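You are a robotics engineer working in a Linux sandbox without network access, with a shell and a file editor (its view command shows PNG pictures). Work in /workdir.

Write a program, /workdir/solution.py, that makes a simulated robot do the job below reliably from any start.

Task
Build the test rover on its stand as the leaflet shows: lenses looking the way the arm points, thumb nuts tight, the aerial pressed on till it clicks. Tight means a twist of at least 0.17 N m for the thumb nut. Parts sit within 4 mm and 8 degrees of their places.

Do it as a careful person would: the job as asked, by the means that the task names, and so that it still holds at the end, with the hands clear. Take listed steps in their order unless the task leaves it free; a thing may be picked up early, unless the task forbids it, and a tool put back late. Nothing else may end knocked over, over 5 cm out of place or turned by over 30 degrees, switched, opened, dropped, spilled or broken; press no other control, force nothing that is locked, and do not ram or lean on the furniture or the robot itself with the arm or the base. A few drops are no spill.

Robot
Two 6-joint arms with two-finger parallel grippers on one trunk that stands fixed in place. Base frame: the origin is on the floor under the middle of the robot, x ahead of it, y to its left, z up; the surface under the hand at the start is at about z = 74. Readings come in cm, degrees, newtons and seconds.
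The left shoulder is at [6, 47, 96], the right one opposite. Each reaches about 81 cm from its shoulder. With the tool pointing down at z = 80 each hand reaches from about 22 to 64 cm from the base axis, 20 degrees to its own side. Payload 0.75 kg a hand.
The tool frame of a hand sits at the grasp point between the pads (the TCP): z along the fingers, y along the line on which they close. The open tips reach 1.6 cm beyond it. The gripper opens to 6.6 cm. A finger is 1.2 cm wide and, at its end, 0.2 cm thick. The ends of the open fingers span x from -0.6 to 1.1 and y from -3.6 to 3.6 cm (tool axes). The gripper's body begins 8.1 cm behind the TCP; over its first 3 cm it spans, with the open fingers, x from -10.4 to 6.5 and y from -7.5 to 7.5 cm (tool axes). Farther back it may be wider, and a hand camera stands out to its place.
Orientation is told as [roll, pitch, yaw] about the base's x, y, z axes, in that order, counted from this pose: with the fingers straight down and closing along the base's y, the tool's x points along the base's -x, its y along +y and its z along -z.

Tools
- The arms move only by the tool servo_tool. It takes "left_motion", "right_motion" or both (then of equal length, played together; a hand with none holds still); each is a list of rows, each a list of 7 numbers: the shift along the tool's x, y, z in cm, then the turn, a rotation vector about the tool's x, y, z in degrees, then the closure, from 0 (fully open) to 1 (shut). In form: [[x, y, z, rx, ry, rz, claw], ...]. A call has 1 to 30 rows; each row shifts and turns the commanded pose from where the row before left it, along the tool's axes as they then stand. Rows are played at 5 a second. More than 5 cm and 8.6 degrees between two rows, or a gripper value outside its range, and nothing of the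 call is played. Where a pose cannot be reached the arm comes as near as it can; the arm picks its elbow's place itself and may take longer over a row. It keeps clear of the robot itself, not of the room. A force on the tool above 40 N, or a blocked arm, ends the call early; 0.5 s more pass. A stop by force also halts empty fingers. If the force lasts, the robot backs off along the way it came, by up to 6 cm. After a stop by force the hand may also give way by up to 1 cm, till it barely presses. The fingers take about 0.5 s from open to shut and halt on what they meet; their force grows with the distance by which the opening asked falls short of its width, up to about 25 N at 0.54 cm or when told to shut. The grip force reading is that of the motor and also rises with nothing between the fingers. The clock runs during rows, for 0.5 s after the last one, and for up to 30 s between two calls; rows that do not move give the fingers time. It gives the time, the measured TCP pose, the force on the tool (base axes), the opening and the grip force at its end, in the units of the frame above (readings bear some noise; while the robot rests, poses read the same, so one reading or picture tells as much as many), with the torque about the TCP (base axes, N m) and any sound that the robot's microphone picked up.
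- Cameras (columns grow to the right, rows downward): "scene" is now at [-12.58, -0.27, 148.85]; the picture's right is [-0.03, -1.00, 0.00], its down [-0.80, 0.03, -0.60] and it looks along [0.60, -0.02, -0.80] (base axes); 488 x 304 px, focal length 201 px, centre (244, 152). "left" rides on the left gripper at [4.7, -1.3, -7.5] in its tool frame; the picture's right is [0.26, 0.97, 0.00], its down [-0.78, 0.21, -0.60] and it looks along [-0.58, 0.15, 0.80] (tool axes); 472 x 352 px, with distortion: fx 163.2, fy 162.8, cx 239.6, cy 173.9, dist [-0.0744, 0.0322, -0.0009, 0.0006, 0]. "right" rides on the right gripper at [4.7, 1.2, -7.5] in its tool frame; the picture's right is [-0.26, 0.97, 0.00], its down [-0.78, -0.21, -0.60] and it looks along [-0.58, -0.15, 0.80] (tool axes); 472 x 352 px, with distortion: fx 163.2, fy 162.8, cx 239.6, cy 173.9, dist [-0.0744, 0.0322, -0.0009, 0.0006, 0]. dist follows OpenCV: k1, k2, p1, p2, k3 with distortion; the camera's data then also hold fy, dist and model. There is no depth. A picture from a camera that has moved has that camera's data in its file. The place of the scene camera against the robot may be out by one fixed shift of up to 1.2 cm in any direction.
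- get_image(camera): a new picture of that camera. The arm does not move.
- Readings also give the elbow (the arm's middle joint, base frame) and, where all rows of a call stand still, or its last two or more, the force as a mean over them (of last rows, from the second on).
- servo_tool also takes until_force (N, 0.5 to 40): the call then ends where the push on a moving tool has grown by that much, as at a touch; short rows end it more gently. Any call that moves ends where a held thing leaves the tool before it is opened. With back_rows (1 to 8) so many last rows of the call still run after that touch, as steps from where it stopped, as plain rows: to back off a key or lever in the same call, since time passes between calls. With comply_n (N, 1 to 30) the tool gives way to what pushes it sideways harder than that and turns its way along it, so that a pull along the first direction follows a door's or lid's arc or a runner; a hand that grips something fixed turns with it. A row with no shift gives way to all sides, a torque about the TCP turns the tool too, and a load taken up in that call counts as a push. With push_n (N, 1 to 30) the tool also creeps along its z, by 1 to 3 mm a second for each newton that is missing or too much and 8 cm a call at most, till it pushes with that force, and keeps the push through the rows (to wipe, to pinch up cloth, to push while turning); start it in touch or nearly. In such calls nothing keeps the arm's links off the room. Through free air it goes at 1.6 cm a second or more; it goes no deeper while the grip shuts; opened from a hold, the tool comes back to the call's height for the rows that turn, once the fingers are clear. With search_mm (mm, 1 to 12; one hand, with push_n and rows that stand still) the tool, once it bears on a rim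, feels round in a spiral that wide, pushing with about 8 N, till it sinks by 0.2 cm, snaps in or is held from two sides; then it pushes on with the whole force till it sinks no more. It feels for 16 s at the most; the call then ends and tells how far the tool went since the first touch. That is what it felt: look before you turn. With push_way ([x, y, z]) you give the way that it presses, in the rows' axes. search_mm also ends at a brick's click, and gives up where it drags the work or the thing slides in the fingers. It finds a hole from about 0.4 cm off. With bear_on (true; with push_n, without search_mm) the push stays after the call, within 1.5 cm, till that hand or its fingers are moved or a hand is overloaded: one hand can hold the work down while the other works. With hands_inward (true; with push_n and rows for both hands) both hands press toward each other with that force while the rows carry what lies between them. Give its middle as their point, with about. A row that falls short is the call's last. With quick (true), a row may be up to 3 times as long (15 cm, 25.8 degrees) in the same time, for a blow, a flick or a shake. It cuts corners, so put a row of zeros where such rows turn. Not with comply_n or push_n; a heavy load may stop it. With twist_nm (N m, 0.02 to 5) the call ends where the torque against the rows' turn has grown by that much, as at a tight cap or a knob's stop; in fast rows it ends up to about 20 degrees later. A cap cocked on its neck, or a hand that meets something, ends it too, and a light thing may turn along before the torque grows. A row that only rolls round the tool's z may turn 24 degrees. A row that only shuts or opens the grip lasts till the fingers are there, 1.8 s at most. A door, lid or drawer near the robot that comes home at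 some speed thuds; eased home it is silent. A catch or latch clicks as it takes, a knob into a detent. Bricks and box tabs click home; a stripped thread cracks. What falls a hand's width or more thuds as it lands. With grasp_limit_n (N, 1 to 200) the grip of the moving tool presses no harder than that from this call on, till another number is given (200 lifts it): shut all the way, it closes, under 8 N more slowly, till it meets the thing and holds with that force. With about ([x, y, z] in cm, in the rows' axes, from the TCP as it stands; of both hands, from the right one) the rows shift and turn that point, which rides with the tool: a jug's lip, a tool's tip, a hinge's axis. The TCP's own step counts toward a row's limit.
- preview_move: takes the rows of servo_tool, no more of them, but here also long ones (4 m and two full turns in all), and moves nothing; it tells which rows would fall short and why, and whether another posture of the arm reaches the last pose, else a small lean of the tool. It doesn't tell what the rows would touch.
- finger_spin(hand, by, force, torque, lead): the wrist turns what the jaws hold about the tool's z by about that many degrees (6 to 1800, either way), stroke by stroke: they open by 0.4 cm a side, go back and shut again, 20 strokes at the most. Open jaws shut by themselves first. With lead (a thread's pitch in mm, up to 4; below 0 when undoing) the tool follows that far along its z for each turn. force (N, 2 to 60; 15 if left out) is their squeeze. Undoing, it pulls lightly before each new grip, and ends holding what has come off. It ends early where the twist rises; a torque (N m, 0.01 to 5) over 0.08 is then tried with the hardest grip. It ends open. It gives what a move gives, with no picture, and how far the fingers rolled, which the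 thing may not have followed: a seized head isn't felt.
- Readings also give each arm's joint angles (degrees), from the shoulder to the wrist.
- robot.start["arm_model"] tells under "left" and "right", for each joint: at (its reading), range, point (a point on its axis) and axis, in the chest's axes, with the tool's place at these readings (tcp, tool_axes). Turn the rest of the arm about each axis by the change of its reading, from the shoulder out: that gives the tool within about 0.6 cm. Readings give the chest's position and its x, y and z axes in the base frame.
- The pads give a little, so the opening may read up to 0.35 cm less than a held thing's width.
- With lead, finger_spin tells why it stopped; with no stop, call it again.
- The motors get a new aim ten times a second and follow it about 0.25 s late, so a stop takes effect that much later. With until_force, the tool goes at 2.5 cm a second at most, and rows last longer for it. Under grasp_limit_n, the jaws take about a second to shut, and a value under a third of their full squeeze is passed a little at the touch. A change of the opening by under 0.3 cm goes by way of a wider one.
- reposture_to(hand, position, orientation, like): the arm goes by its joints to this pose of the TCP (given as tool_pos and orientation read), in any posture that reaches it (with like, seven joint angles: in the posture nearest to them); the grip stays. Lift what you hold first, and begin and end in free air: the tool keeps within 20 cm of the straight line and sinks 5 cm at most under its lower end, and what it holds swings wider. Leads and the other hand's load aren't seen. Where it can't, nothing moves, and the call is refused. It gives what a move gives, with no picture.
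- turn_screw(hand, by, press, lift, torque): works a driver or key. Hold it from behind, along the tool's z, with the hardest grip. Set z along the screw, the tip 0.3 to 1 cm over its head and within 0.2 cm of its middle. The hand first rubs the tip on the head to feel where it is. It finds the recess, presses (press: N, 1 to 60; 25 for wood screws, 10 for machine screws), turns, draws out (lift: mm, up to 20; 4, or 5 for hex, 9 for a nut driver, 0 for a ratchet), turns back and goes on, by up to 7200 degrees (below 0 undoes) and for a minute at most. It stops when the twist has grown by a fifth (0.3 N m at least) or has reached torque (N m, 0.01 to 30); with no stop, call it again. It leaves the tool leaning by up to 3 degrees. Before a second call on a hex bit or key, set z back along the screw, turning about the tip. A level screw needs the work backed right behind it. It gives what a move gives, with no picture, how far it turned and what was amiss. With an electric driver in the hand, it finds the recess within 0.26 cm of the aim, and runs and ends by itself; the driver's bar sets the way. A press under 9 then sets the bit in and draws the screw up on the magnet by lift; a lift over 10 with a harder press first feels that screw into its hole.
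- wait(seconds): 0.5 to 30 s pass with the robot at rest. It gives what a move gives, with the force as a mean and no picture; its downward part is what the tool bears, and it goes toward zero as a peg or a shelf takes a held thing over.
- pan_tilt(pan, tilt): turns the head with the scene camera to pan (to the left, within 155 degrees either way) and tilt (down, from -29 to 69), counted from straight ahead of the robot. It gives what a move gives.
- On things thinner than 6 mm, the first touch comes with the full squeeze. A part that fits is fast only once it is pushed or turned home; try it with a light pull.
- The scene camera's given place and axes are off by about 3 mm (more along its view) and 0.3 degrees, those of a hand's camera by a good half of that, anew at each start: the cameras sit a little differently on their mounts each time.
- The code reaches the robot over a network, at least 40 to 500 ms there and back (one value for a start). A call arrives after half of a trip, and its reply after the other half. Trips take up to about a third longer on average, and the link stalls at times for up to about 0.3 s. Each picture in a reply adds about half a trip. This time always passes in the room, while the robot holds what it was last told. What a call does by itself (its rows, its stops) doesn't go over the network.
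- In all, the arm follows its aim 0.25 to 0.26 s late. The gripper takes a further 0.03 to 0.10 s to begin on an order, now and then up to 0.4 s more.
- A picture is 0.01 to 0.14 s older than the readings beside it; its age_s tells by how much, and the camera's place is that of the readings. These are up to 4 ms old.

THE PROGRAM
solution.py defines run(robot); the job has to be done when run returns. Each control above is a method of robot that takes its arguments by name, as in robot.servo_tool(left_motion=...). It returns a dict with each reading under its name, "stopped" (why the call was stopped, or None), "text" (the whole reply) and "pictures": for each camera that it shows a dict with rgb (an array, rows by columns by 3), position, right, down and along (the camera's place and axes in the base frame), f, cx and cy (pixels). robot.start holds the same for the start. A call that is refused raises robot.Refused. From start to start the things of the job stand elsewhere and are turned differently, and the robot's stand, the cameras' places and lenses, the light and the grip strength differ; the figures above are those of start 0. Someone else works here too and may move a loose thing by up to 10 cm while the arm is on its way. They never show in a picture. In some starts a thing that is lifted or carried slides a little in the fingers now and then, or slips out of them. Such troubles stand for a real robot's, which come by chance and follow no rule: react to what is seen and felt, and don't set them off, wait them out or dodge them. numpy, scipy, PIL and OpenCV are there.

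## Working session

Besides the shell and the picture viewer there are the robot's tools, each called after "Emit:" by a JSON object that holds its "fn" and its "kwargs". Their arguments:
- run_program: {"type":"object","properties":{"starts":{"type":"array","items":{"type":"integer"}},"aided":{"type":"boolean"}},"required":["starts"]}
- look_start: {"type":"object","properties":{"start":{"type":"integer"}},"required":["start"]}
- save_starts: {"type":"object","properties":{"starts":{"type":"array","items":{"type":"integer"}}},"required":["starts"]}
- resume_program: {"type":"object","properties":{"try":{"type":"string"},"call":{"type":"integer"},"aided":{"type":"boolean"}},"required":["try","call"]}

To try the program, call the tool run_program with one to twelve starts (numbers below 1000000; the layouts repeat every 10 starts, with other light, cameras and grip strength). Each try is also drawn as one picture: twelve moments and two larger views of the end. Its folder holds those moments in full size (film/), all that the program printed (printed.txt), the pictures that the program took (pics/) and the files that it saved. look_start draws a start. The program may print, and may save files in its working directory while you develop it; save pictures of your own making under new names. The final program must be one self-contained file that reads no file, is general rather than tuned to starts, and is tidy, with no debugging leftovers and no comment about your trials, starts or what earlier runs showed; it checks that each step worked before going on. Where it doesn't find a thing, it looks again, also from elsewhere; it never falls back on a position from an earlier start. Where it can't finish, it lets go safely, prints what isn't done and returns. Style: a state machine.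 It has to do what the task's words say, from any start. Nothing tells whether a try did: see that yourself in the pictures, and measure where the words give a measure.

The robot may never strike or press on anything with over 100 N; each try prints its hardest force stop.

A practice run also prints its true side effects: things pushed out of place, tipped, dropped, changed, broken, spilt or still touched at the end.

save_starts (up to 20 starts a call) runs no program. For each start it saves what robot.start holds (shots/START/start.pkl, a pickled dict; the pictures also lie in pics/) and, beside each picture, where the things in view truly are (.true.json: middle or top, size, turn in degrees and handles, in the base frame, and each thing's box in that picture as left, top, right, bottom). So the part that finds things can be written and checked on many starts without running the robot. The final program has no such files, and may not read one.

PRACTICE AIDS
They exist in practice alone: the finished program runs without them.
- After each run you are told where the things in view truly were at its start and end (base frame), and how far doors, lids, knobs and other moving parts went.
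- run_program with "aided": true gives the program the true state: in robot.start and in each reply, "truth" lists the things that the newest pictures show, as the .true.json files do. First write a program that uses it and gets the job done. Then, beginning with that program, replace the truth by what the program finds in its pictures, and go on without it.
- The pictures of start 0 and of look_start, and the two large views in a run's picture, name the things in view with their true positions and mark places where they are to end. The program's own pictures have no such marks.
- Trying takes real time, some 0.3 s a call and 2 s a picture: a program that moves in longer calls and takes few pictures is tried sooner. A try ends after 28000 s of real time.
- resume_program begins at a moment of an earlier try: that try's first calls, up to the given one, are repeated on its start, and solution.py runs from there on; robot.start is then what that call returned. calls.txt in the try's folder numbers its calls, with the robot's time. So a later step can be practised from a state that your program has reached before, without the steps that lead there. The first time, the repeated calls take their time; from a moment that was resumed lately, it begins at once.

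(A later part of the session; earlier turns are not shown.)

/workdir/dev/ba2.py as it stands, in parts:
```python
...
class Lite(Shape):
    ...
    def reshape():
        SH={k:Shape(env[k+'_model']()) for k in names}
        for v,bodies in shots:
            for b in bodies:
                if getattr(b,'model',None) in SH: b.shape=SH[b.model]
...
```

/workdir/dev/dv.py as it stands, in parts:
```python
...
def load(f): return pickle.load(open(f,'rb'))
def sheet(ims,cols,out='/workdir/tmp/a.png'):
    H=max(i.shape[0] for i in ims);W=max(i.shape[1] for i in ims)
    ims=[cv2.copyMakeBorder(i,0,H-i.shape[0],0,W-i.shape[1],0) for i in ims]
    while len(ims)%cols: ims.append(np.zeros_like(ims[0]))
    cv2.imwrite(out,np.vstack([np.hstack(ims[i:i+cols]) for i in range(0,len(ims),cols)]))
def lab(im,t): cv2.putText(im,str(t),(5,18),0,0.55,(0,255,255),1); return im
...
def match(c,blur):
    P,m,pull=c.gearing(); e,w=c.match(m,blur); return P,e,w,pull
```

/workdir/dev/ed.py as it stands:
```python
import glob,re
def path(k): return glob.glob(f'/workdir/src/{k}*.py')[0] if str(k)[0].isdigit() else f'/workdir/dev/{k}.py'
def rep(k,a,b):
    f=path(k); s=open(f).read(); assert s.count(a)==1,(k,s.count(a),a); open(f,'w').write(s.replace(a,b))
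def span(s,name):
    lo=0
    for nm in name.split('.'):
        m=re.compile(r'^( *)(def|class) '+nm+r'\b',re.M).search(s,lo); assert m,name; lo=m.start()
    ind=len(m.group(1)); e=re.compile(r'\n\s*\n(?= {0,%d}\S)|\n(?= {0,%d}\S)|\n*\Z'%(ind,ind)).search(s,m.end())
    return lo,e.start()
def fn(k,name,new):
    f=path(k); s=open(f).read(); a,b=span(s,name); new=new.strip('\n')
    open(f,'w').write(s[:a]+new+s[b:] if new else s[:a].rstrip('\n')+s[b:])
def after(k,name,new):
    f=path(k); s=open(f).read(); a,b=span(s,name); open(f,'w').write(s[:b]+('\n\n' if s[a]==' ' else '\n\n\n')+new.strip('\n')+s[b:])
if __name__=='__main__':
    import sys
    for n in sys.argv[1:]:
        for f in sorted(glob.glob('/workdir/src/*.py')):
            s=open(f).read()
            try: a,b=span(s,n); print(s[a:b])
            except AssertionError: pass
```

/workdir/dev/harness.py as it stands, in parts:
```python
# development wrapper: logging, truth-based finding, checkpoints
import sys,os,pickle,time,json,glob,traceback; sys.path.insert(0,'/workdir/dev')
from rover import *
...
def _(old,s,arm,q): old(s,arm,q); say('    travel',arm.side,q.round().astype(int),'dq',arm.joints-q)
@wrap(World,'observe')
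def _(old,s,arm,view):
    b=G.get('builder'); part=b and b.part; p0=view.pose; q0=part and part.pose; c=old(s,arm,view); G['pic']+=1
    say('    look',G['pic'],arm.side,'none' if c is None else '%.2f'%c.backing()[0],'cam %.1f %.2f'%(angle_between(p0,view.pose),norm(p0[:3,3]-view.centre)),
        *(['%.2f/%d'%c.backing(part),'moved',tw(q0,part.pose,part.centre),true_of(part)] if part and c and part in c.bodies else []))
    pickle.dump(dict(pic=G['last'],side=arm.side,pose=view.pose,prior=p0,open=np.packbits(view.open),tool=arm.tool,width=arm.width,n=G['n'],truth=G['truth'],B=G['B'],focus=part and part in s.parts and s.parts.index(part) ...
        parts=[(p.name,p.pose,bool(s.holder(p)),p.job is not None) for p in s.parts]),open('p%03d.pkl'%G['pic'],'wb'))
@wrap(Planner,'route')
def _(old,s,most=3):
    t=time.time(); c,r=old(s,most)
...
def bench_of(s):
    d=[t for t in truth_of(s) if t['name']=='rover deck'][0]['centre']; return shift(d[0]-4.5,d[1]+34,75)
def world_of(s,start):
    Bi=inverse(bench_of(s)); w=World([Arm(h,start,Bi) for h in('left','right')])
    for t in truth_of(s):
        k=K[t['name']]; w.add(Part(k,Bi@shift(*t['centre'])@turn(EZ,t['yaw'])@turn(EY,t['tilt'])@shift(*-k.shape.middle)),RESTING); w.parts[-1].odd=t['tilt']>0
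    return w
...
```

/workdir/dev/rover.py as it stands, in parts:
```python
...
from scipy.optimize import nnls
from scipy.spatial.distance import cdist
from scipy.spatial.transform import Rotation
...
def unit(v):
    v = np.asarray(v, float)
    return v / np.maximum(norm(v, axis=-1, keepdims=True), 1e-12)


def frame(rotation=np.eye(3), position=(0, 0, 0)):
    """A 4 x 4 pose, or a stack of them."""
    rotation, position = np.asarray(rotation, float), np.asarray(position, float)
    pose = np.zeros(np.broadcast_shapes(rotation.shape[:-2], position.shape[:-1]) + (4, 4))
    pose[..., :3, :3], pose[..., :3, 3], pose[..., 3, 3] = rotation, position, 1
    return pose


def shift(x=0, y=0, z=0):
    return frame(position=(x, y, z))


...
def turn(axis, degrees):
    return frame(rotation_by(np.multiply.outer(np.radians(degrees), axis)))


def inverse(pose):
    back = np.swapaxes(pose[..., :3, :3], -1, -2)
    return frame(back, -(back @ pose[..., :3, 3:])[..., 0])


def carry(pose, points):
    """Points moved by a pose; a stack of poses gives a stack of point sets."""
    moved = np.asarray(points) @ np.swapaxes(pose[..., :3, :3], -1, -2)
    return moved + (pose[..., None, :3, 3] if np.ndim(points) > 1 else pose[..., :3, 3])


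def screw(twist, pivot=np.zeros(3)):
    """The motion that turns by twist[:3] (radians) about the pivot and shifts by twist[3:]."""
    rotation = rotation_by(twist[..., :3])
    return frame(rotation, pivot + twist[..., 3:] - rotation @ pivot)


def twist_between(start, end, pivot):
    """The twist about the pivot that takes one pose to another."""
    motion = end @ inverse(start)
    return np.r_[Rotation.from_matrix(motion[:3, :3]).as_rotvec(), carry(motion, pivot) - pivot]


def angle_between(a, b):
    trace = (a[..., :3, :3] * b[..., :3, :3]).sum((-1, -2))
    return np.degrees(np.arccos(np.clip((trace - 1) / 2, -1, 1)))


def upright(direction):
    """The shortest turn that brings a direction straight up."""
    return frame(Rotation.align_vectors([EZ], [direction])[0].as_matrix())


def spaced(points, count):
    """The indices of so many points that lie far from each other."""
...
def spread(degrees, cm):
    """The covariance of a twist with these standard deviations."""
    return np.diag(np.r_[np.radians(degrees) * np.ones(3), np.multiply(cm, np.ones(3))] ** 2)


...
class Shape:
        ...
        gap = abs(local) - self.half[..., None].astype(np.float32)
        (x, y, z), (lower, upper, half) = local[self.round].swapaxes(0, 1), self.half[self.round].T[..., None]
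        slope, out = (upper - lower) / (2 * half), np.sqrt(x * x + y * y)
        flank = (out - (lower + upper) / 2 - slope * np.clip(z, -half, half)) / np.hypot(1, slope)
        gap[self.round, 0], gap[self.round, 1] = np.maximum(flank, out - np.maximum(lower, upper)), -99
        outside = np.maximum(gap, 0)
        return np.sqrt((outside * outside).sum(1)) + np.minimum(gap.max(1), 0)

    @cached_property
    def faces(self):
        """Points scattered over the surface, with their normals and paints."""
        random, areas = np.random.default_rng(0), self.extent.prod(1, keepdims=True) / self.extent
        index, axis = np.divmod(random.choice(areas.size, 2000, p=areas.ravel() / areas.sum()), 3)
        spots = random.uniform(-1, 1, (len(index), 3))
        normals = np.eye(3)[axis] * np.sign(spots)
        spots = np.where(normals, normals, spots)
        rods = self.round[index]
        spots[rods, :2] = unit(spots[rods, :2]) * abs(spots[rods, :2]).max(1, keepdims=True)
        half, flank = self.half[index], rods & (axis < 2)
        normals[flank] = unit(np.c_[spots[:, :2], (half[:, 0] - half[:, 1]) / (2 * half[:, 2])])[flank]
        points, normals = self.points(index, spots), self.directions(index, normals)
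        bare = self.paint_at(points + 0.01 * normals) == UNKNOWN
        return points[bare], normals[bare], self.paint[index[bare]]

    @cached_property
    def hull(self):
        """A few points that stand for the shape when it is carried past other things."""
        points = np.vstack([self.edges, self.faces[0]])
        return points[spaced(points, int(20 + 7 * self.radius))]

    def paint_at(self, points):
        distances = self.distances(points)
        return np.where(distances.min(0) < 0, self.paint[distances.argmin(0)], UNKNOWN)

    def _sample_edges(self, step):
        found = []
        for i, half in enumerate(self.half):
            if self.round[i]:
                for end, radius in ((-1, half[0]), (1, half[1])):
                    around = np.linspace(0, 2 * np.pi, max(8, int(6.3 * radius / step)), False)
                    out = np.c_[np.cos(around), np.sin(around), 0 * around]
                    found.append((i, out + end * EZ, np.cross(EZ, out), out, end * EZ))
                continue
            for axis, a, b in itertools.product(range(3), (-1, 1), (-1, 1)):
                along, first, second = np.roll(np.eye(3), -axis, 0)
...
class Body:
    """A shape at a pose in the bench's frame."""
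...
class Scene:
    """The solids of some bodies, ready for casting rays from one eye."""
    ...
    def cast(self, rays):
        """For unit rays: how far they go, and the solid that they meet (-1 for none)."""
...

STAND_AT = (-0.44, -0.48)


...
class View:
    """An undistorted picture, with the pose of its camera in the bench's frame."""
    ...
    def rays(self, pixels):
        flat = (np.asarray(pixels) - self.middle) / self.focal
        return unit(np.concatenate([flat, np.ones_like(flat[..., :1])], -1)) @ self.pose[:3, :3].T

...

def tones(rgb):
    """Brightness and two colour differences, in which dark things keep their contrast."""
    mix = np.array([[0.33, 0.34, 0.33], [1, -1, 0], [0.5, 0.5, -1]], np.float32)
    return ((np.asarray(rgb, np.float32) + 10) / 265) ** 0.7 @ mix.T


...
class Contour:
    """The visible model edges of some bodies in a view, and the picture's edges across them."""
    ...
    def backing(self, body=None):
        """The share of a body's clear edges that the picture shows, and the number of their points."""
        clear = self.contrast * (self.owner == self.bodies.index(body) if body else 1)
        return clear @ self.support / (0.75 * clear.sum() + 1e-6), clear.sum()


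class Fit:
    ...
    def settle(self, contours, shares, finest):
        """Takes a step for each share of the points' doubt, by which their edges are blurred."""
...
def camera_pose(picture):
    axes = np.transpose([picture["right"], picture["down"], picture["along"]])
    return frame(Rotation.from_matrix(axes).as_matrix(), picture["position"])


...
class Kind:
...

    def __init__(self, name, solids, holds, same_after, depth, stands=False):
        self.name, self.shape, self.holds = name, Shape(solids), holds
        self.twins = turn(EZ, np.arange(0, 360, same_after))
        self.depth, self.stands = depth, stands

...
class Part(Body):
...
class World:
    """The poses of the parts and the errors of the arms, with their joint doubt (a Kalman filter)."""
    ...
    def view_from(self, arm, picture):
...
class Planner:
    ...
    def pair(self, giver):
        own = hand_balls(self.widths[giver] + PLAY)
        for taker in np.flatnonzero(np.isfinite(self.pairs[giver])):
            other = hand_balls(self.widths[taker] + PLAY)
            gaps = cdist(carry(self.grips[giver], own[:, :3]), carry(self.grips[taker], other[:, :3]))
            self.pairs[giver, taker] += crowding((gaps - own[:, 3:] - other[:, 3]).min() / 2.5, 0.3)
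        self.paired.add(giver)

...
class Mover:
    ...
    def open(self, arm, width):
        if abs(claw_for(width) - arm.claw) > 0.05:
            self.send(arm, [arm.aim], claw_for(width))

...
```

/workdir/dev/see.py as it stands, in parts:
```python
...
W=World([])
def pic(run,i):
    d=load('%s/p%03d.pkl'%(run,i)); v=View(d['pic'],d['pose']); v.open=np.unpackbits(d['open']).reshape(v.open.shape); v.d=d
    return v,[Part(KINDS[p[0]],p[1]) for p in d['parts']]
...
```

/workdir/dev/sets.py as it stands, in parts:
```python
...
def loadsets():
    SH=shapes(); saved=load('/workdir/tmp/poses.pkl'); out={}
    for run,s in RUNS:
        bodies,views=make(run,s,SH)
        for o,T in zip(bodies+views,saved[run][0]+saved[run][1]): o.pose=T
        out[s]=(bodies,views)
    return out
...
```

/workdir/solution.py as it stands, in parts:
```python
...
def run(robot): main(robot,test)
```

View /workdir/tmp/a.png

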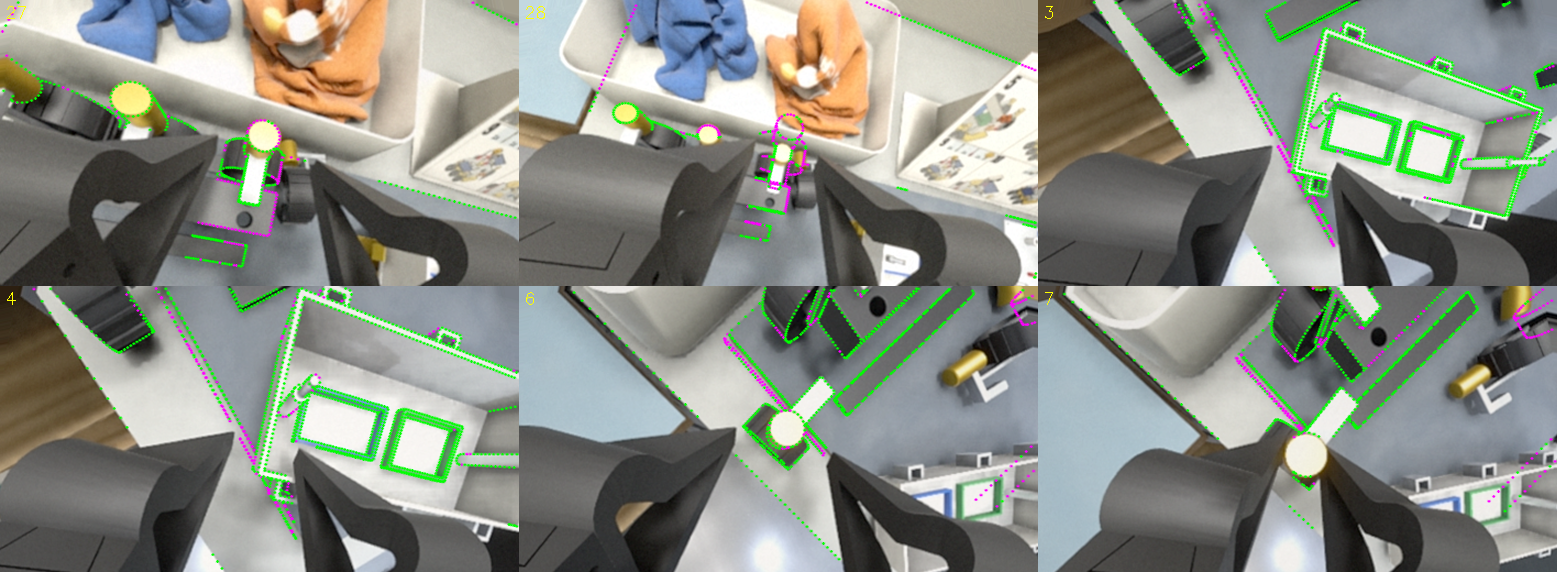

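```bash
cd /workdir; cat > dev/col.py <<'E'
from sets import *
import see
def render(v,bodies,step=3):
    px=np.stack(np.meshgrid(np.arange(0,v.size[0],step),np.arange(0,v.size[1],step)),-1); sc=Scene(bodies,v.centre); d,m=sc.cast(v.rays(px.reshape(-1,2))); return px,d.reshape(px.shape[:2]),sc.paint[m].reshape(px.shape[:2]),sc.owner[m].reshape(px.shape[:2])
def samples(v,bodies,ok):
    px,d,p,o=render(v,bodies); k=np.ones((3,3),np.uint8); p8=p.astype(np.uint8); rgb=v.rgb[px[...,1],px[...,0]].astype(float); op=v.open[px[...,1],px[...,0]]>0
    X=v.centre+v.rays(px)*np.minimum(d,500)[...,None]
    m=op&(cv2.erode(p8,k[:2,:2])==cv2.dilate(p8,k[:2,:2]))&(d<50)&np.isin(o,ok)&((p!=TABLE)|(X[...,0]<10))
    if (m&(p==MAT)).sum()<200: return None
    return rgb[m],p[m],np.median(rgb[op&(p==MAT)],0)
if __name__=='__main__':
    out=[]; t=time.time()
    for s,(bodies,views) in loadsets().items():
        for v in views[::2]:
            if v.cam!='scene': out.append((s,v.cam,samples(v,bodies,range(40))))
    for r in('013_start1','015_start1','015_start2'):
        for i in range(3,len(glob.glob(f'/workdir/runs/{r}/p0*.pkl')),2):
            v,parts=see.pic('/workdir/runs/'+r,i); B=see.W.fixed+parts; c=Contour(v,B,(),3); c.match(0*c.contrast,.8)
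            if c.backing()[0]>.6: out.append((r,v.d['side'],samples(v,B,[n for n,b in enumerate(B) if n==0 or c.backing(b)[0]>.6])))
    import harness
    for f in sorted(glob.glob('/workdir/shots/*/start.pkl')):
        s=int(f.split('/')[-2]); st=load(f); w=harness.world_of(s,st)
        for a in w.arms:
            v=w.view_from(a,st['pictures'][a.side]); c=harness.OBSERVE(w,a,v); B=w.fixed+w.parts
            if c: out.append((s,a.side,samples(v,B,[n for n,b in enumerate(B) if n==0 or c.backing(b)[0]>.6])))
    out=[o for o in out if o[2]]; pickle.dump(out,open('/workdir/tmp/col.pkl','wb')); print(len(out),time.time()-t)
E
sed -i "s/^@wrap(World,'observe')/OBSERVE=World.observe\n@wrap(World,'observe')/" dev/harness.py
python3 - <<'E'
import sys; sys.path.insert(0,'/workdir/dev')
from ed import *
rep('harness',"open('p%03d.pkl'%G['pic'],'wb'))\n","open('p%03d.pkl'%G['pic'],'wb'))\n    return c\n")
E
cd dev; python3 col.py; cat > /tmp/t.py <<'E'
import sys; sys.path.insert(0,'/workdir/dev')
from dv import *
O=load('/workdir/tmp/col.pkl'); M=np.array([o[2][2] for o in O]); print(np.percentile(M,[0,10,50,90,100],axis=0)); print([(o[0],o[1][0],int(o[2][2][1])) for o in O[:22]])
L=np.vstack([np.log((o[2][0]+10)/(o[2][2]+10)) for o in O]); P=np.concatenate([o[2][1] for o in O]); C=np.vstack([o[2][0] for o in O])
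Fe=L@np.array([[.33,.34,.33],[1,-1,0],[.5,.5,-1]]).T; N='UNKNOWN MAT TABLE WHITE METAL BLACK GOLD YELLOW ORANGE RED GREEN BLUE NAVY BROWN'.split(); ims=[]
for p in range(1,14):
    f=Fe[P==p]; print(N[p],len(f),np.median(f,0),(np.percentile(f,84,axis=0)-np.percentile(f,16,axis=0))/2); two=[]
    for a,b,ra in((0,2,(-2,1.5)),(1,2,(-1.6,1.9))):
        H=np.histogram2d(-f[:,b],f[:,a],(100,75),((-2.5,1.5),ra))[0]; H=np.log1p(H/H.max()*200); im=cv2.resize(cv2.applyColorMap((255*H/H.max()).astype(np.uint8),cv2.COLORMAP_INFERNO),None,fx=2,fy=2)
        cv2.line(im,(0,125),(150,125),(90,90,90)); x=int(-ra[0]/3.5*150); cv2.line(im,(x,0),(x,200),(90,90,90)); two.append(im)
    ims.append(lab(np.hstack(two),N[p]))
sheet(ims,5)
E
python3 /tmp/t.py
```

```text
169 27.713244915008545
[[ 38.   44.   48. ]
 [ 84.8  95.   98. ]
 [105.  116.  121. ]
 [126.  136.  142.2]
 [147.  153.  162. ]]
[(1, 'l', 132), (1, 'l', 137), (1, 'l', 83), (1, 'r', 85), (1, 'r', 99), (1, 'r', 97), (1, 'r', 97), (1, 'r', 44), (1, 'r', 53), (1, 'r', 103), (1, 'r', 96), (1, 'r', 99), (1, 'r', 79), (58, 'l', 130), (58, 'l', 116), (58, 'l', 106), (58, 'l', 126), (58, 'l', 118), (58, 'l', 107), (58, 'l', 121), (58, 'l', 117), (58, 'l', 135)]
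MAT 338972 [ 0. -0. -0.] [0.2  0.01 0.02]
TABLE 102894 [0.47 0.05 0.1 ] [0.18 0.01 0.02]
WHITE 93716 [0.35 0.07 0.13] [0.38 0.02 0.04]
METAL 46729 [0.6  0.06 0.09] [0.28 0.01 0.03]
BLACK 56397 [-0.81  0.06  0.09] [0.74 0.03 0.05]
GOLD 19867 [0.09 0.26 1.15] [0.5  0.1  0.49]
YELLOW 41501 [0.31 0.21 1.08] [0.47 0.07 0.25]
ORANGE 2738 [-0.06  0.59  0.95] [0.62 0.23 0.46]
RED 718 [-0.61  1.25  0.75] [0.42 0.24 0.18]
GREEN 7783 [-0.36 -0.72  0.28] [0.45 0.31 0.07]
BLUE 7361 [-0.12 -0.3  -0.61] [0.36 0.21 0.25]
NAVY 15122 [-0.31 -0.1  -0.55] [0.44 0.13 0.33]
BROWN 692 [-0.09  0.11  0.21] [0.34 0.07 0.14]
```

View /workdir/tmp/a.png

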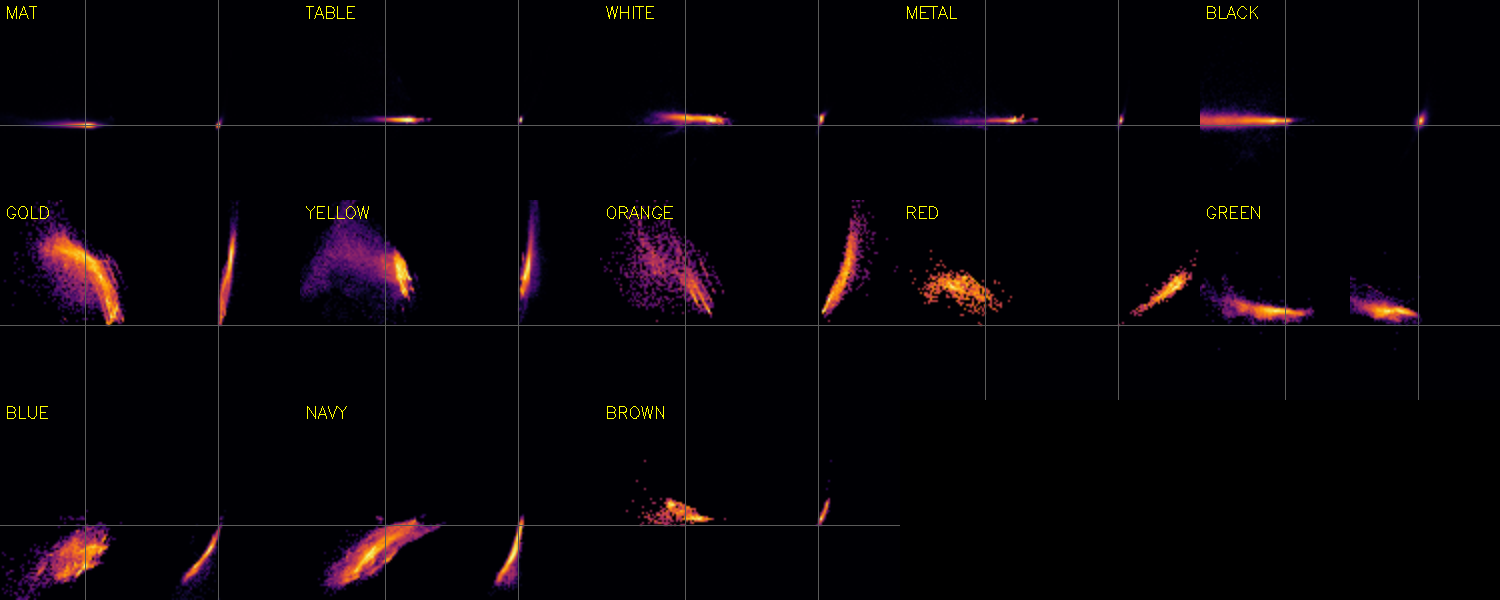

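```bash
cd /workdir; cat > src/65_find.py <<'E'


# ---------------------------------------------------------------- finding things

# For each paint, as logarithms against the mat: brightness, red less green, yellow less blue;
# then the scatter of the brightness, and that of the colour along and across its own hue.
TINTS = np.array([
    (0, 0.1, 0.2, 1.5, 1, 1), (-0.05, 0, 0, 0.3, 0.025, 0.02), (0.42, 0.05, 0.11, 0.2, 0.025, 0.025),
    (0.4, 0.07, 0.13, 0.4, 0.04, 0.025), (0.4, 0.06, 0.09, 0.45, 0.035, 0.025), (-1, 0.06, 0.09, 0.6, 0.045, 0.03),
    (0.15, 0.25, 1.1, 0.5, 0.5, 0.06), (0.2, 0.21, 1.1, 0.5, 0.35, 0.06), (0, 0.58, 1, 0.6, 0.45, 0.12),
    (-0.5, 1.15, 0.7, 0.45, 0.35, 0.1), (-0.35, -0.7, 0.28, 0.45, 0.32, 0.07), (-0.1, -0.3, -0.6, 0.4, 0.3, 0.06),
    (-0.25, -0.1, -0.5, 0.5, 0.38, 0.05), (-0.1, 0.11, 0.21, 0.4, 0.15, 0.04)])
GREY = np.array([0.055, 0.1])
LOOSE = spread(5, 0.35)
Sighting = namedtuple("Sighting", "score sure pose doubt")


def find_bench(picture, bodies):
    """The pose of the robot's base on the bench, from the yellow stand in the scene camera's picture."""
    camera = camera_pose(picture)
    view, found = View(picture, camera), []
    _, red, yellow = np.moveaxis(view.tones, -1, 0)
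    _, _, stats, middles = cv2.connectedComponentsWithStats(np.uint8((yellow > 0.2) & (abs(red) < 0.4 * yellow)))
    for ray in view.rays(middles[1 + np.argsort(-stats[1:, 4])[:4]]):
        stand = camera[:3, 3] + ray * (MAT_HEIGHT + 4 - camera[2, 3]) / ray[2]
        for _ in range(3):
            view.pose = shift(*STAND_AT, 4) @ shift(*-stand) @ camera
            Fit([view], spread((0.3, 0.3, 2), (2, 3, 1))).run(Contour(view, bodies, (), 1, 6))
            contour = Fit([view], spread((0.1, 0.1, 1), 1)).run(Contour(view, bodies, (), 1, 6))
            found.append((contour.backing()[0] + contour.backing(bodies[1])[0], camera @ inverse(view.pose)))
        backing, bench = max(found, key=lambda pair: pair[0])
        if backing > 1.1:
            return inverse(frame((upright(bench[:3, 2]) @ bench)[:3, :3], bench[:3, 3]))
    return None


class Evidence:
    """The odds of each paint at every other pixel of a view, and what known bodies put there."""

    def __init__(self, view, bodies):
        self.view, self.bodies = view, []
        self.rays = view.rays(np.moveaxis(np.mgrid[:view.size[1]:2, :view.size[0]:2][::-1], 0, -1) + 0.5)
        self.depth = np.where(view.open[::2, ::2], np.inf, 0)
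        self.paint = np.full(self.depth.shape, UNKNOWN)
        for body in bodies:
            self.cover(body)
        light = np.log(cv2.resize(np.float32(view.rgb), self.depth.shape[::-1], interpolation=cv2.INTER_AREA) + 10)
        tint, plain = light @ MIX.T, np.isin(self.paint, (MAT, TABLE, WHITE))
        tint -= np.median(np.vstack([tint[0, :1], tint[plain] - TINTS[self.paint[plain], :3]]), axis=0)
        odds = []
        for mean, scatter in TINTS.reshape(-1, 2, 3):
            a, b = unit(mean[1:] - GREY)
            off = (tint - np.float32(mean)) @ np.float32(np.array([EX, (0, a, -b), (0, b, a)]) / scatter)
            odds.append((1 + (off * off).sum(-1) / 7) ** -5 / np.float32(scatter.prod()))
        self.odds = np.log(odds / np.max(odds, axis=0) + 0.03)
        self.odds[UNKNOWN] = -0.7

    def cast(self, body):
        """The pixels at which a body would show, with its depths and paints there."""
        sight = body.centre - self.view.centre
        room = sight @ sight - body.shape.radius ** 2
        rows, columns = np.nonzero((self.rays @ sight > np.sqrt(abs(room))) | (room < 0))
        scene = Scene([body], self.view.centre)
        depth, met = scene.cast(self.rays[rows, columns])
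        front = depth < self.depth[rows, columns]
        return (rows[front], columns[front]), depth[front], scene.paint[met[front]]

    def cover(self, body):
        where, depth, paint = self.cast(body)
        self.depth[where], self.paint[where] = depth, UNKNOWN if body.name == "beyond" else paint
        self.bodies.append(body)

    def gains(self, paint, where):
        return self.odds[(paint, *where)] - self.odds[(self.paint[where], *where)]

    def quick_scores(self, shape, poses):
        """How much better each pose of a shape explains the colours, from a few points of it."""
        directions, points, paints, areas = shape.sights
        local = np.float32(inverse(self.view.pose) @ poses)
        sight = np.einsum("ni,nij->nj", carry(local, shape.middle), local[:, :3, :3])
        nearest = (sight @ directions.T).argmin(1)
        x, y, z = (local[:, :3, :3] @ points[nearest] + local[:, :3, 3:]).swapaxes(0, 1)
        where = tuple(np.clip((v / np.maximum(z, 0.1) * self.view.focal + middle + 0.5) / 2, 0, size - 1).astype(int)
                      for v, middle, size in zip((y, x), self.view.middle[::-1].tolist(), self.depth.shape))
        seen = np.sqrt(x * x + y * y + z * z) < self.depth[where] + 0.3
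        return (seen * self.gains(paints[nearest], where)).mean(1) * areas[nearest]

    def seeds(self, kind, count):
        """Poses in which a part would show its paints at pixels that nothing explains yet."""
        shape, pixels = kind.shape, tuple(np.indices(self.depth.shape))
        points, _, paints = shape.faces
        own, ground = np.unique(paints), self.view.centre[:2] - self.rays[..., :2] * (self.view.centre[2] - 2) / self.rays[..., 2:]
        near = (ground > TABLE_SPAN[0]).all(-1) & (ground < TABLE_SPAN[1]).all(-1) & (self.rays[..., 2] < -0.3)
        odd = np.array([cv2.erode(np.uint8(near & (self.depth > 0) & (self.gains(paint, pixels) > 0.6)), np.ones((2, 2)))
                        for paint in own])
        if not odd.any():
            return np.zeros((0, 4, 4))
        blobs = cv2.connectedComponents(odd.reshape(-1, odd.shape[2]))[1][odd.reshape(-1, odd.shape[2]) > 0]
        paint, rows, columns = np.nonzero(odd)
        weights = np.bincount(blobs)[blobs] ** -0.3 * self.gains(own[paint], (rows, columns)) ** 2
        weights /= np.bincount(paint, weights)[paint]
        chosen = RANDOM.choice(len(blobs), count, p=weights / weights.sum())
        spots = np.array([RANDOM.choice(points[paints == each], count) for each in own])[paint[chosen], range(count)]
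        beds, chances = shape.beds
        lying, manner = beds[RANDOM.choice(len(beds), count, p=chances)], RANDOM.random(count)
        lying[manner < 0.3] = shift(z=-shape.low[2])
        lying[manner > 0.8] = screw(RANDOM.normal((0, 0, 0, 0, 0, 4), (0.5, 0.5, 0, 0, 0, 3), (count, 6))[manner > 0.8]) @ lying[manner > 0.8]
        poses = frame(position=np.outer(RANDOM.random(count) < 0.3, -EZ)) @ turn(EZ, RANDOM.uniform(0, 360, count)) @ lying
        spots, rays = (poses @ np.c_[spots, np.ones(count)][..., None])[:, :3, 0], self.rays[rows[chosen], columns[chosen]]
        return frame(position=self.view.centre - spots + rays * (spots - self.view.centre)[:, 2:] / rays[:, 2:]) @ poses


def ground_under(points):
    return np.where(((points[..., :2] > MAT_SPAN[0]) & (points[..., :2] < MAT_SPAN[1])).all(-1), 0, -1)


def distinct(kind, poses, count, degrees=35):
    """The first so many poses that differ from those before them."""
    centres, left, chosen = carry(poses, kind.shape.middle), np.ones(len(poses), bool), []
    while left.any() and len(chosen) < count:
        chosen.append(left.argmax())
        angles = angle_between((poses[chosen[-1]] @ kind.twins)[:, None], poses).min(0)
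        left &= (angles > degrees) | (norm(centres - centres[chosen[-1]], axis=1) > kind.shape.radius / 2)
    return poses[chosen]


def likely_poses(kind, evidence):
    """The poses that explain the colours best, from random seeds that are improved in rounds."""
    shape = kind.shape

    def scores(poses):
        corners = carry(poses, shape.hull[:25])
        gaps = (corners[..., 2] - ground_under(corners)).min(1)
        total = sum(each.quick_scores(shape, poses) for each in evidence)
        return total - abs(total) * np.interp(gaps, (-2, -0.3, 0.3, 1.5, 12), (1, 0, 0, 0.1, 0.2))

    poses = np.concatenate([each.seeds(kind, 6000 // len(evidence)) for each in evidence])
    if not len(poses):
        return poses
    poses = poses[np.argsort(-scores(poses))[:600]]
    for size, count in ((1, 24), (0.8, 20), (0.6, 16), (0.5, 12), (0.35, 10), (0.25, 8), (0.15, 8)):
        poses = distinct(kind, poses, count)
        twists = size * RANDOM.normal(0, (0.12, 0.12, 0.25, 0.6, 0.6, 0.3), (len(poses), 50, 6))
        twists[:, 0], twists[:, :20, (0, 1, 5)] = 0, 0
        centres = frame(position=carry(poses, shape.middle))[:, None]
        tries = centres @ screw(twists) @ inverse(centres) @ poses[:, None]
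        merits = scores(tries.reshape(-1, 4, 4)).reshape(len(poses), -1)
        poses = tries[range(len(poses)), merits.argmax(1)][np.argsort(-merits.max(1))]
    return distinct(kind, poses, 4)


def at_rest(kind, pose):
    """The pose near this one in which the part sits in its holder or lies flat, if there is one."""
    centre = carry(pose, kind.shape.middle)
    for home in kind.homes:
        homes = home @ kind.twins
        if norm(carry(home, kind.shape.middle) - centre) < 1 and angle_between(homes, pose).min() < 47:
            return homes[angle_between(homes, pose).argmin()]
    beds, chances = kind.shape.beds
    ups = beds[:, 2, :3] @ pose[:3, :3].T
    for up in ups[(chances > 0.02) & (ups[:, 2] > 0.96)]:
        flat = shift(*centre) @ upright(up) @ shift(*-centre) @ pose
        points = carry(flat, kind.shape.edges)
        lowest, levels = points[:, 2].min(), ground_under(points[points[:, 2] < points[:, 2].min() + 0.1])
        if abs(lowest - levels.max()) < 0.7 and np.mean(levels == levels.max()) > 0.5:
            return shift(z=levels.max() - lowest) @ flat
    return None


def examine(kind, pose, doubt, evidence):
    """Fits a part's edges from this pose on, and tells how well the pictures bear it out."""
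    part = Part(kind, pose)
    fit = Fit([part], doubt)
    for reach, shares, finest in ((7, (1, 0.7, 0.5), 1), (4, (2, 1, 0.5), 0.9), (3, (1, 0), 0.8)):
        contours = [Contour(each.view, [part], each.bodies, reach) for each in evidence]
        fit.settle(contours, shares, finest)
    score, tally = 0, np.zeros(5)
    for each, contour in zip(evidence, contours):
        where, _, paint = each.cast(part)
        gain, (backing, count) = each.gains(paint, where).sum(), contour.backing()
        score += gain + 8 * (contour.support - 0.4) @ (0.4 + 0.6 * contour.contrast)
        tally += backing * count, count, each.odds[(paint, *where)].sum(), gain, len(paint)
    backing, (odds, gain) = tally[0] / (tally[1] + 3), tally[2:4] / (tally[4] + 5)
    DEV.append((backing, odds, gain, tally[1]))  # DEV
    return Sighting(score, backing > 0.6 and odds > -1.3 and gain > 0.3, part.pose, fit.doubt)


def sight(kind, evidence, expected=()):
    """The best sighting of one more part of this kind, or None."""
    found, shape = [], kind.shape

    def consider(pose):
        merits = [each.quick_scores(shape, pose[None])[0] / norm(each.view.centre - pose[:3, 3]) for each in evidence]
        best = [evidence[n] for n in np.argsort(merits)[-3:]]
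        loose = examine(kind, pose, LOOSE, best)
        found.append(loose._replace(score=0.85 * loose.score))
        rest = at_rest(kind, loose.pose)
        if rest is not None:
            still = examine(kind, rest, RESTING, best)
            found.append(still._replace(score=still.score * (1.06 if rest[2, 2] > 0.99 else 1)))

    for pose in list(expected) + kind.homes:
        if sum(each.quick_scores(shape, pose[None])[0] for each in evidence) > 0:
            consider(pose)
            if found[-1].sure and DEV[-1][0] > 0.8:
                return found[-1]
    for pose in likely_poses(kind, evidence):
        consider(pose)
    if found:
        best = max(found, key=lambda sighting: sighting.score).pose @ shift(*shape.middle)
        cube = best @ frame(Rotation.create_group("O").as_matrix()) @ shift(*-shape.middle)
        merits = sum(each.quick_scores(shape, cube) for each in evidence) * np.where(cube[:, 2, 2] > 0.9, 1.2, 1)
        merits[0] = 1.01 * merits.max()
        for pose in distinct(kind, cube[np.argsort(-merits)[:(merits > 0.6 * merits[0]).sum()]], 5)[1:]:
            consider(pose)
    return max((each for each in found if each.sure), key=lambda sighting: sighting.score, default=None)
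DEV = []  # DEV
E
cd dev; python3 - <<'E'
from ed import *
rep(10,"from scipy.spatial.distance","from scipy.spatial import ConvexHull\nfrom scipy.spatial.distance")
rep(40,'''    mix = np.array([[0.33, 0.34, 0.33], [1, -1, 0], [0.5, 0.5, -1]], np.float32)
''','')
rep(40,"@ mix.T","@ MIX.T")
rep(40,"def tones(rgb):","MIX = np.float32([[0.33, 0.34, 0.33], [1, -1, 0], [0.5, 0.5, -1]])\n\n\ndef tones(rgb):")
after(20,'Shape.hull','''
    @cached_property
    def beds(self):
        """Poses in which the shape lies on a face of its convex hull, the likeliest first, and their chances."""
        hull = ConvexHull(self.edges)
        a, b, c = self.edges[hull.simplices].swapaxes(0, 1)
        _, first, face = np.unique(np.round(hull.equations[:, :3] * 20) + 0, True, True, axis=0)
        areas = np.bincount(face, norm(np.cross(b - a, c - a), axis=1))
        order = np.argsort(-areas)
        return (np.array([shift(z=-plane[3]) @ upright(-plane[:3]) for plane in hull.equations[first[order]]]),
                areas[order] / areas.sum())

    @cached_property
    def sights(self):
        """Many directions, and for each some points that show from there, their paints and the area."""
        random, found = np.random.default_rng(0), []
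        directions = unit(random.normal(size=(3000, 3)))
        grid = np.mgrid[-1:1:40j, -1:1:40j, :1].reshape(3, -1).T * self.radius
        for direction in directions[spaced(directions, 150)]:
            eye = self.middle + 30 * direction
            scene = Scene([Body("", self, np.eye(4))], eye)
            rays = unit(grid @ upright(direction)[:3, :3] - 30 * direction)
            depth, met = scene.cast(rays)
            hits = np.flatnonzero(met >= 0)
            some = hits[((np.arange(60) + random.random(60)) * len(hits) / 60).astype(int)]
            found.append((direction, np.float32(eye + rays[some] * depth[some, None]).T, scene.paint[met[some]],
                          len(hits) * (self.radius / 20) ** 2))
        return [np.array(column) for column in zip(*found)]
''')
rep(30,"STAND_AT = (-0.44, -0.48)\n","MAT_HEIGHT = 75\nMAT_SPAN = np.array([(-22, -46.44), (12, 45.5)])\nTABLE_SPAN = np.array([(-29, -53), (24, 56)])\nSTAND_AT = (-0.44, -0.48)\n")
rep(55,"depth, stands=False):","depth, stands=False, homes=()):")
rep(55,"self.depth, self.stands = depth, stands","self.depth, self.stands, self.homes = depth, stands, list(homes)")
E
cat > /tmp/t.py <<'E'
import sys; sys.path.insert(0,'/workdir/dev')
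from sets import *
for s,(bodies,views) in loadsets().items():
    for b in bodies:
        if b.name in('wing','mast','whip') or b.name=='leg' and b.pose[2,3]>7.9: print(s,b.name,b.pose[:3,3],Rotation.from_matrix(b.pose[:3,:3]).as_euler('xyz',True).round(1))
W=World([])
for f in sorted(glob.glob('/workdir/shots/*/start.pkl')):
    s=int(f.split('/')[-2]); st=load(f); t=time.time(); B=find_bench(st['pictures']['scene'],W.fixed)
    print(s,None if B is None else (twist_between(bench_of(s),inverse(B),bench_of(s)[:3,3])*[57,57,57,1,1,1])[2:].round(1),end='; ')
print(time.time()-t)
E
python3 /tmp/t.py
```

```text
1 leg [ 3.17 40.02  8.27] [  0.1   0.  -90.2]
1 leg [ 3.18 32.01  8.32] [  0.   -0.1 -90.2]
1 leg [ 4.81 40.02  8.3 ] [ 0.1  0.  90.1]
1 leg [ 4.8  31.99  8.33] [ 0.1 -0.  89.9]
1 leg [ 4.76 24.02  8.41] [ 0.1  0.  89.8]
1 wing [ -5.71 -24.51   1.57] [  0.1  -0.3 -89.8]
1 wing [ -5.72 -39.03   1.6 ] [  0.1  -0.3 -90.1]
1 mast [-16.99  16.01  -0.02] [  0.2  -0.  -90. ]
1 whip [-16.97  -7.97   0.46] [-0. -0.  0.]
58 leg [ 3.19 32.01  8.28] [ -0.1   0.1 -90. ]
58 leg [ 3.2  24.04  8.28] [  0.1  -0.  -89.7]
58 leg [ 4.78 32.03  8.27] [-0.  -0.  89.9]
58 leg [ 4.81 24.02  8.27] [-0.  -0.  90.4]
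58 wing [ -5.73 -24.5    1.62] [  0.1   0.1 -90.2]
58 wing [ -5.7  -39.     1.59] [  0.2  -0.3 -90. ]
58 mast [-16.98  16.03  -0.02] [ -0.   0. -90.]
58 whip [-16.96  -7.99   0.47] [ 0. -0. -0.]
43 leg [ 3.22 32.02  8.23] [ -0.    0.1 -90. ]
43 leg [ 4.77 39.99  8.22] [-0.1 -0.1 90.2]
43 leg [ 4.79 32.02  8.22] [ 0.   0.  90.2]
43 leg [ 4.81 24.07  8.18] [-0.1  0.  89.9]
43 wing [ -5.71 -24.49   1.62] [  0.1   0.1 -90.3]
43 wing [ -5.75 -39.03   1.61] [  0.2  -0.2 -90. ]
43 mast [-16.95  16.    -0.02] [  0.   0. -90.]
43 whip [-16.96  -7.99   0.47] [-0.  0. -0.]
0 [-0.3  0.4 -0.6  0.2]; 1 [0.  1.1 0.9 0.3]; 10 [ 0.1  0.8  1.  -0.6]; 1020 [-0.1  0.8 -0.2 -0.8]; 11 [-0.1  1.  -0.5  0.1]; 12 [ 0.1  1.1 -0.2 -0.5]; 13 [ 0.   0.9  0.5 -0.3]; 14 [0.1 1.3 0.1 0.3]; 15 [-0.1  0.  -0.6 -0.8]; 16 [ 0.1  0.9  1.2 -0.1]; 17 [-0.   1.2 -0.1  0.4]; 18 [ 0.   1.2  0.2 -0.1]; 19 [ 0.4  0.7  0.8 -0.2]; 2 [ 0.3 -0.1  0.4 -0.5]; 23 [-0.2  0.4 -0.4 -0.6]; 28 [ 0.3  1.1 -0.8  0.1]; 3 [ 0.1 -0.4  0.2 -0.4]; 33 [-0.2  0.3 -0.2 -0.1]; 38 [-0.2  0.6 -0.5 -0.1]; 4 [-0.3 -0.5 -0.5 -0.4]; 43 [ 0.2  0.6 -0.  -0. ]; 48 [ 0.  -0.1  0.3  0.1]; 5 [ 0.1  1.2  0.4 -0.4]; 53 [-0.1  0.9  0.7 -0.5]; 54321 [-0.1  0.4  0.2 -0.6]; 58 [-0.1  1.  -0.5 -0.6]; 6 [ 0.   1.2  0.5 -0.8]; 63 [-0.2 -0.2  0.1 -0.3]; 68 [0.  0.7 0.6 0.2]; 7 [ 0.   0.7  0.  -0.3]; 73 [ 0.1 -0.1  0.7  0. ]; 78 [-0.3  0.1 -0.4 -1.1]; 8 [-0.1  0.4  0.1 -0.4]; 9 [ 0.1  1.1  0.1 -0.7]; 0.36853718757629395
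```

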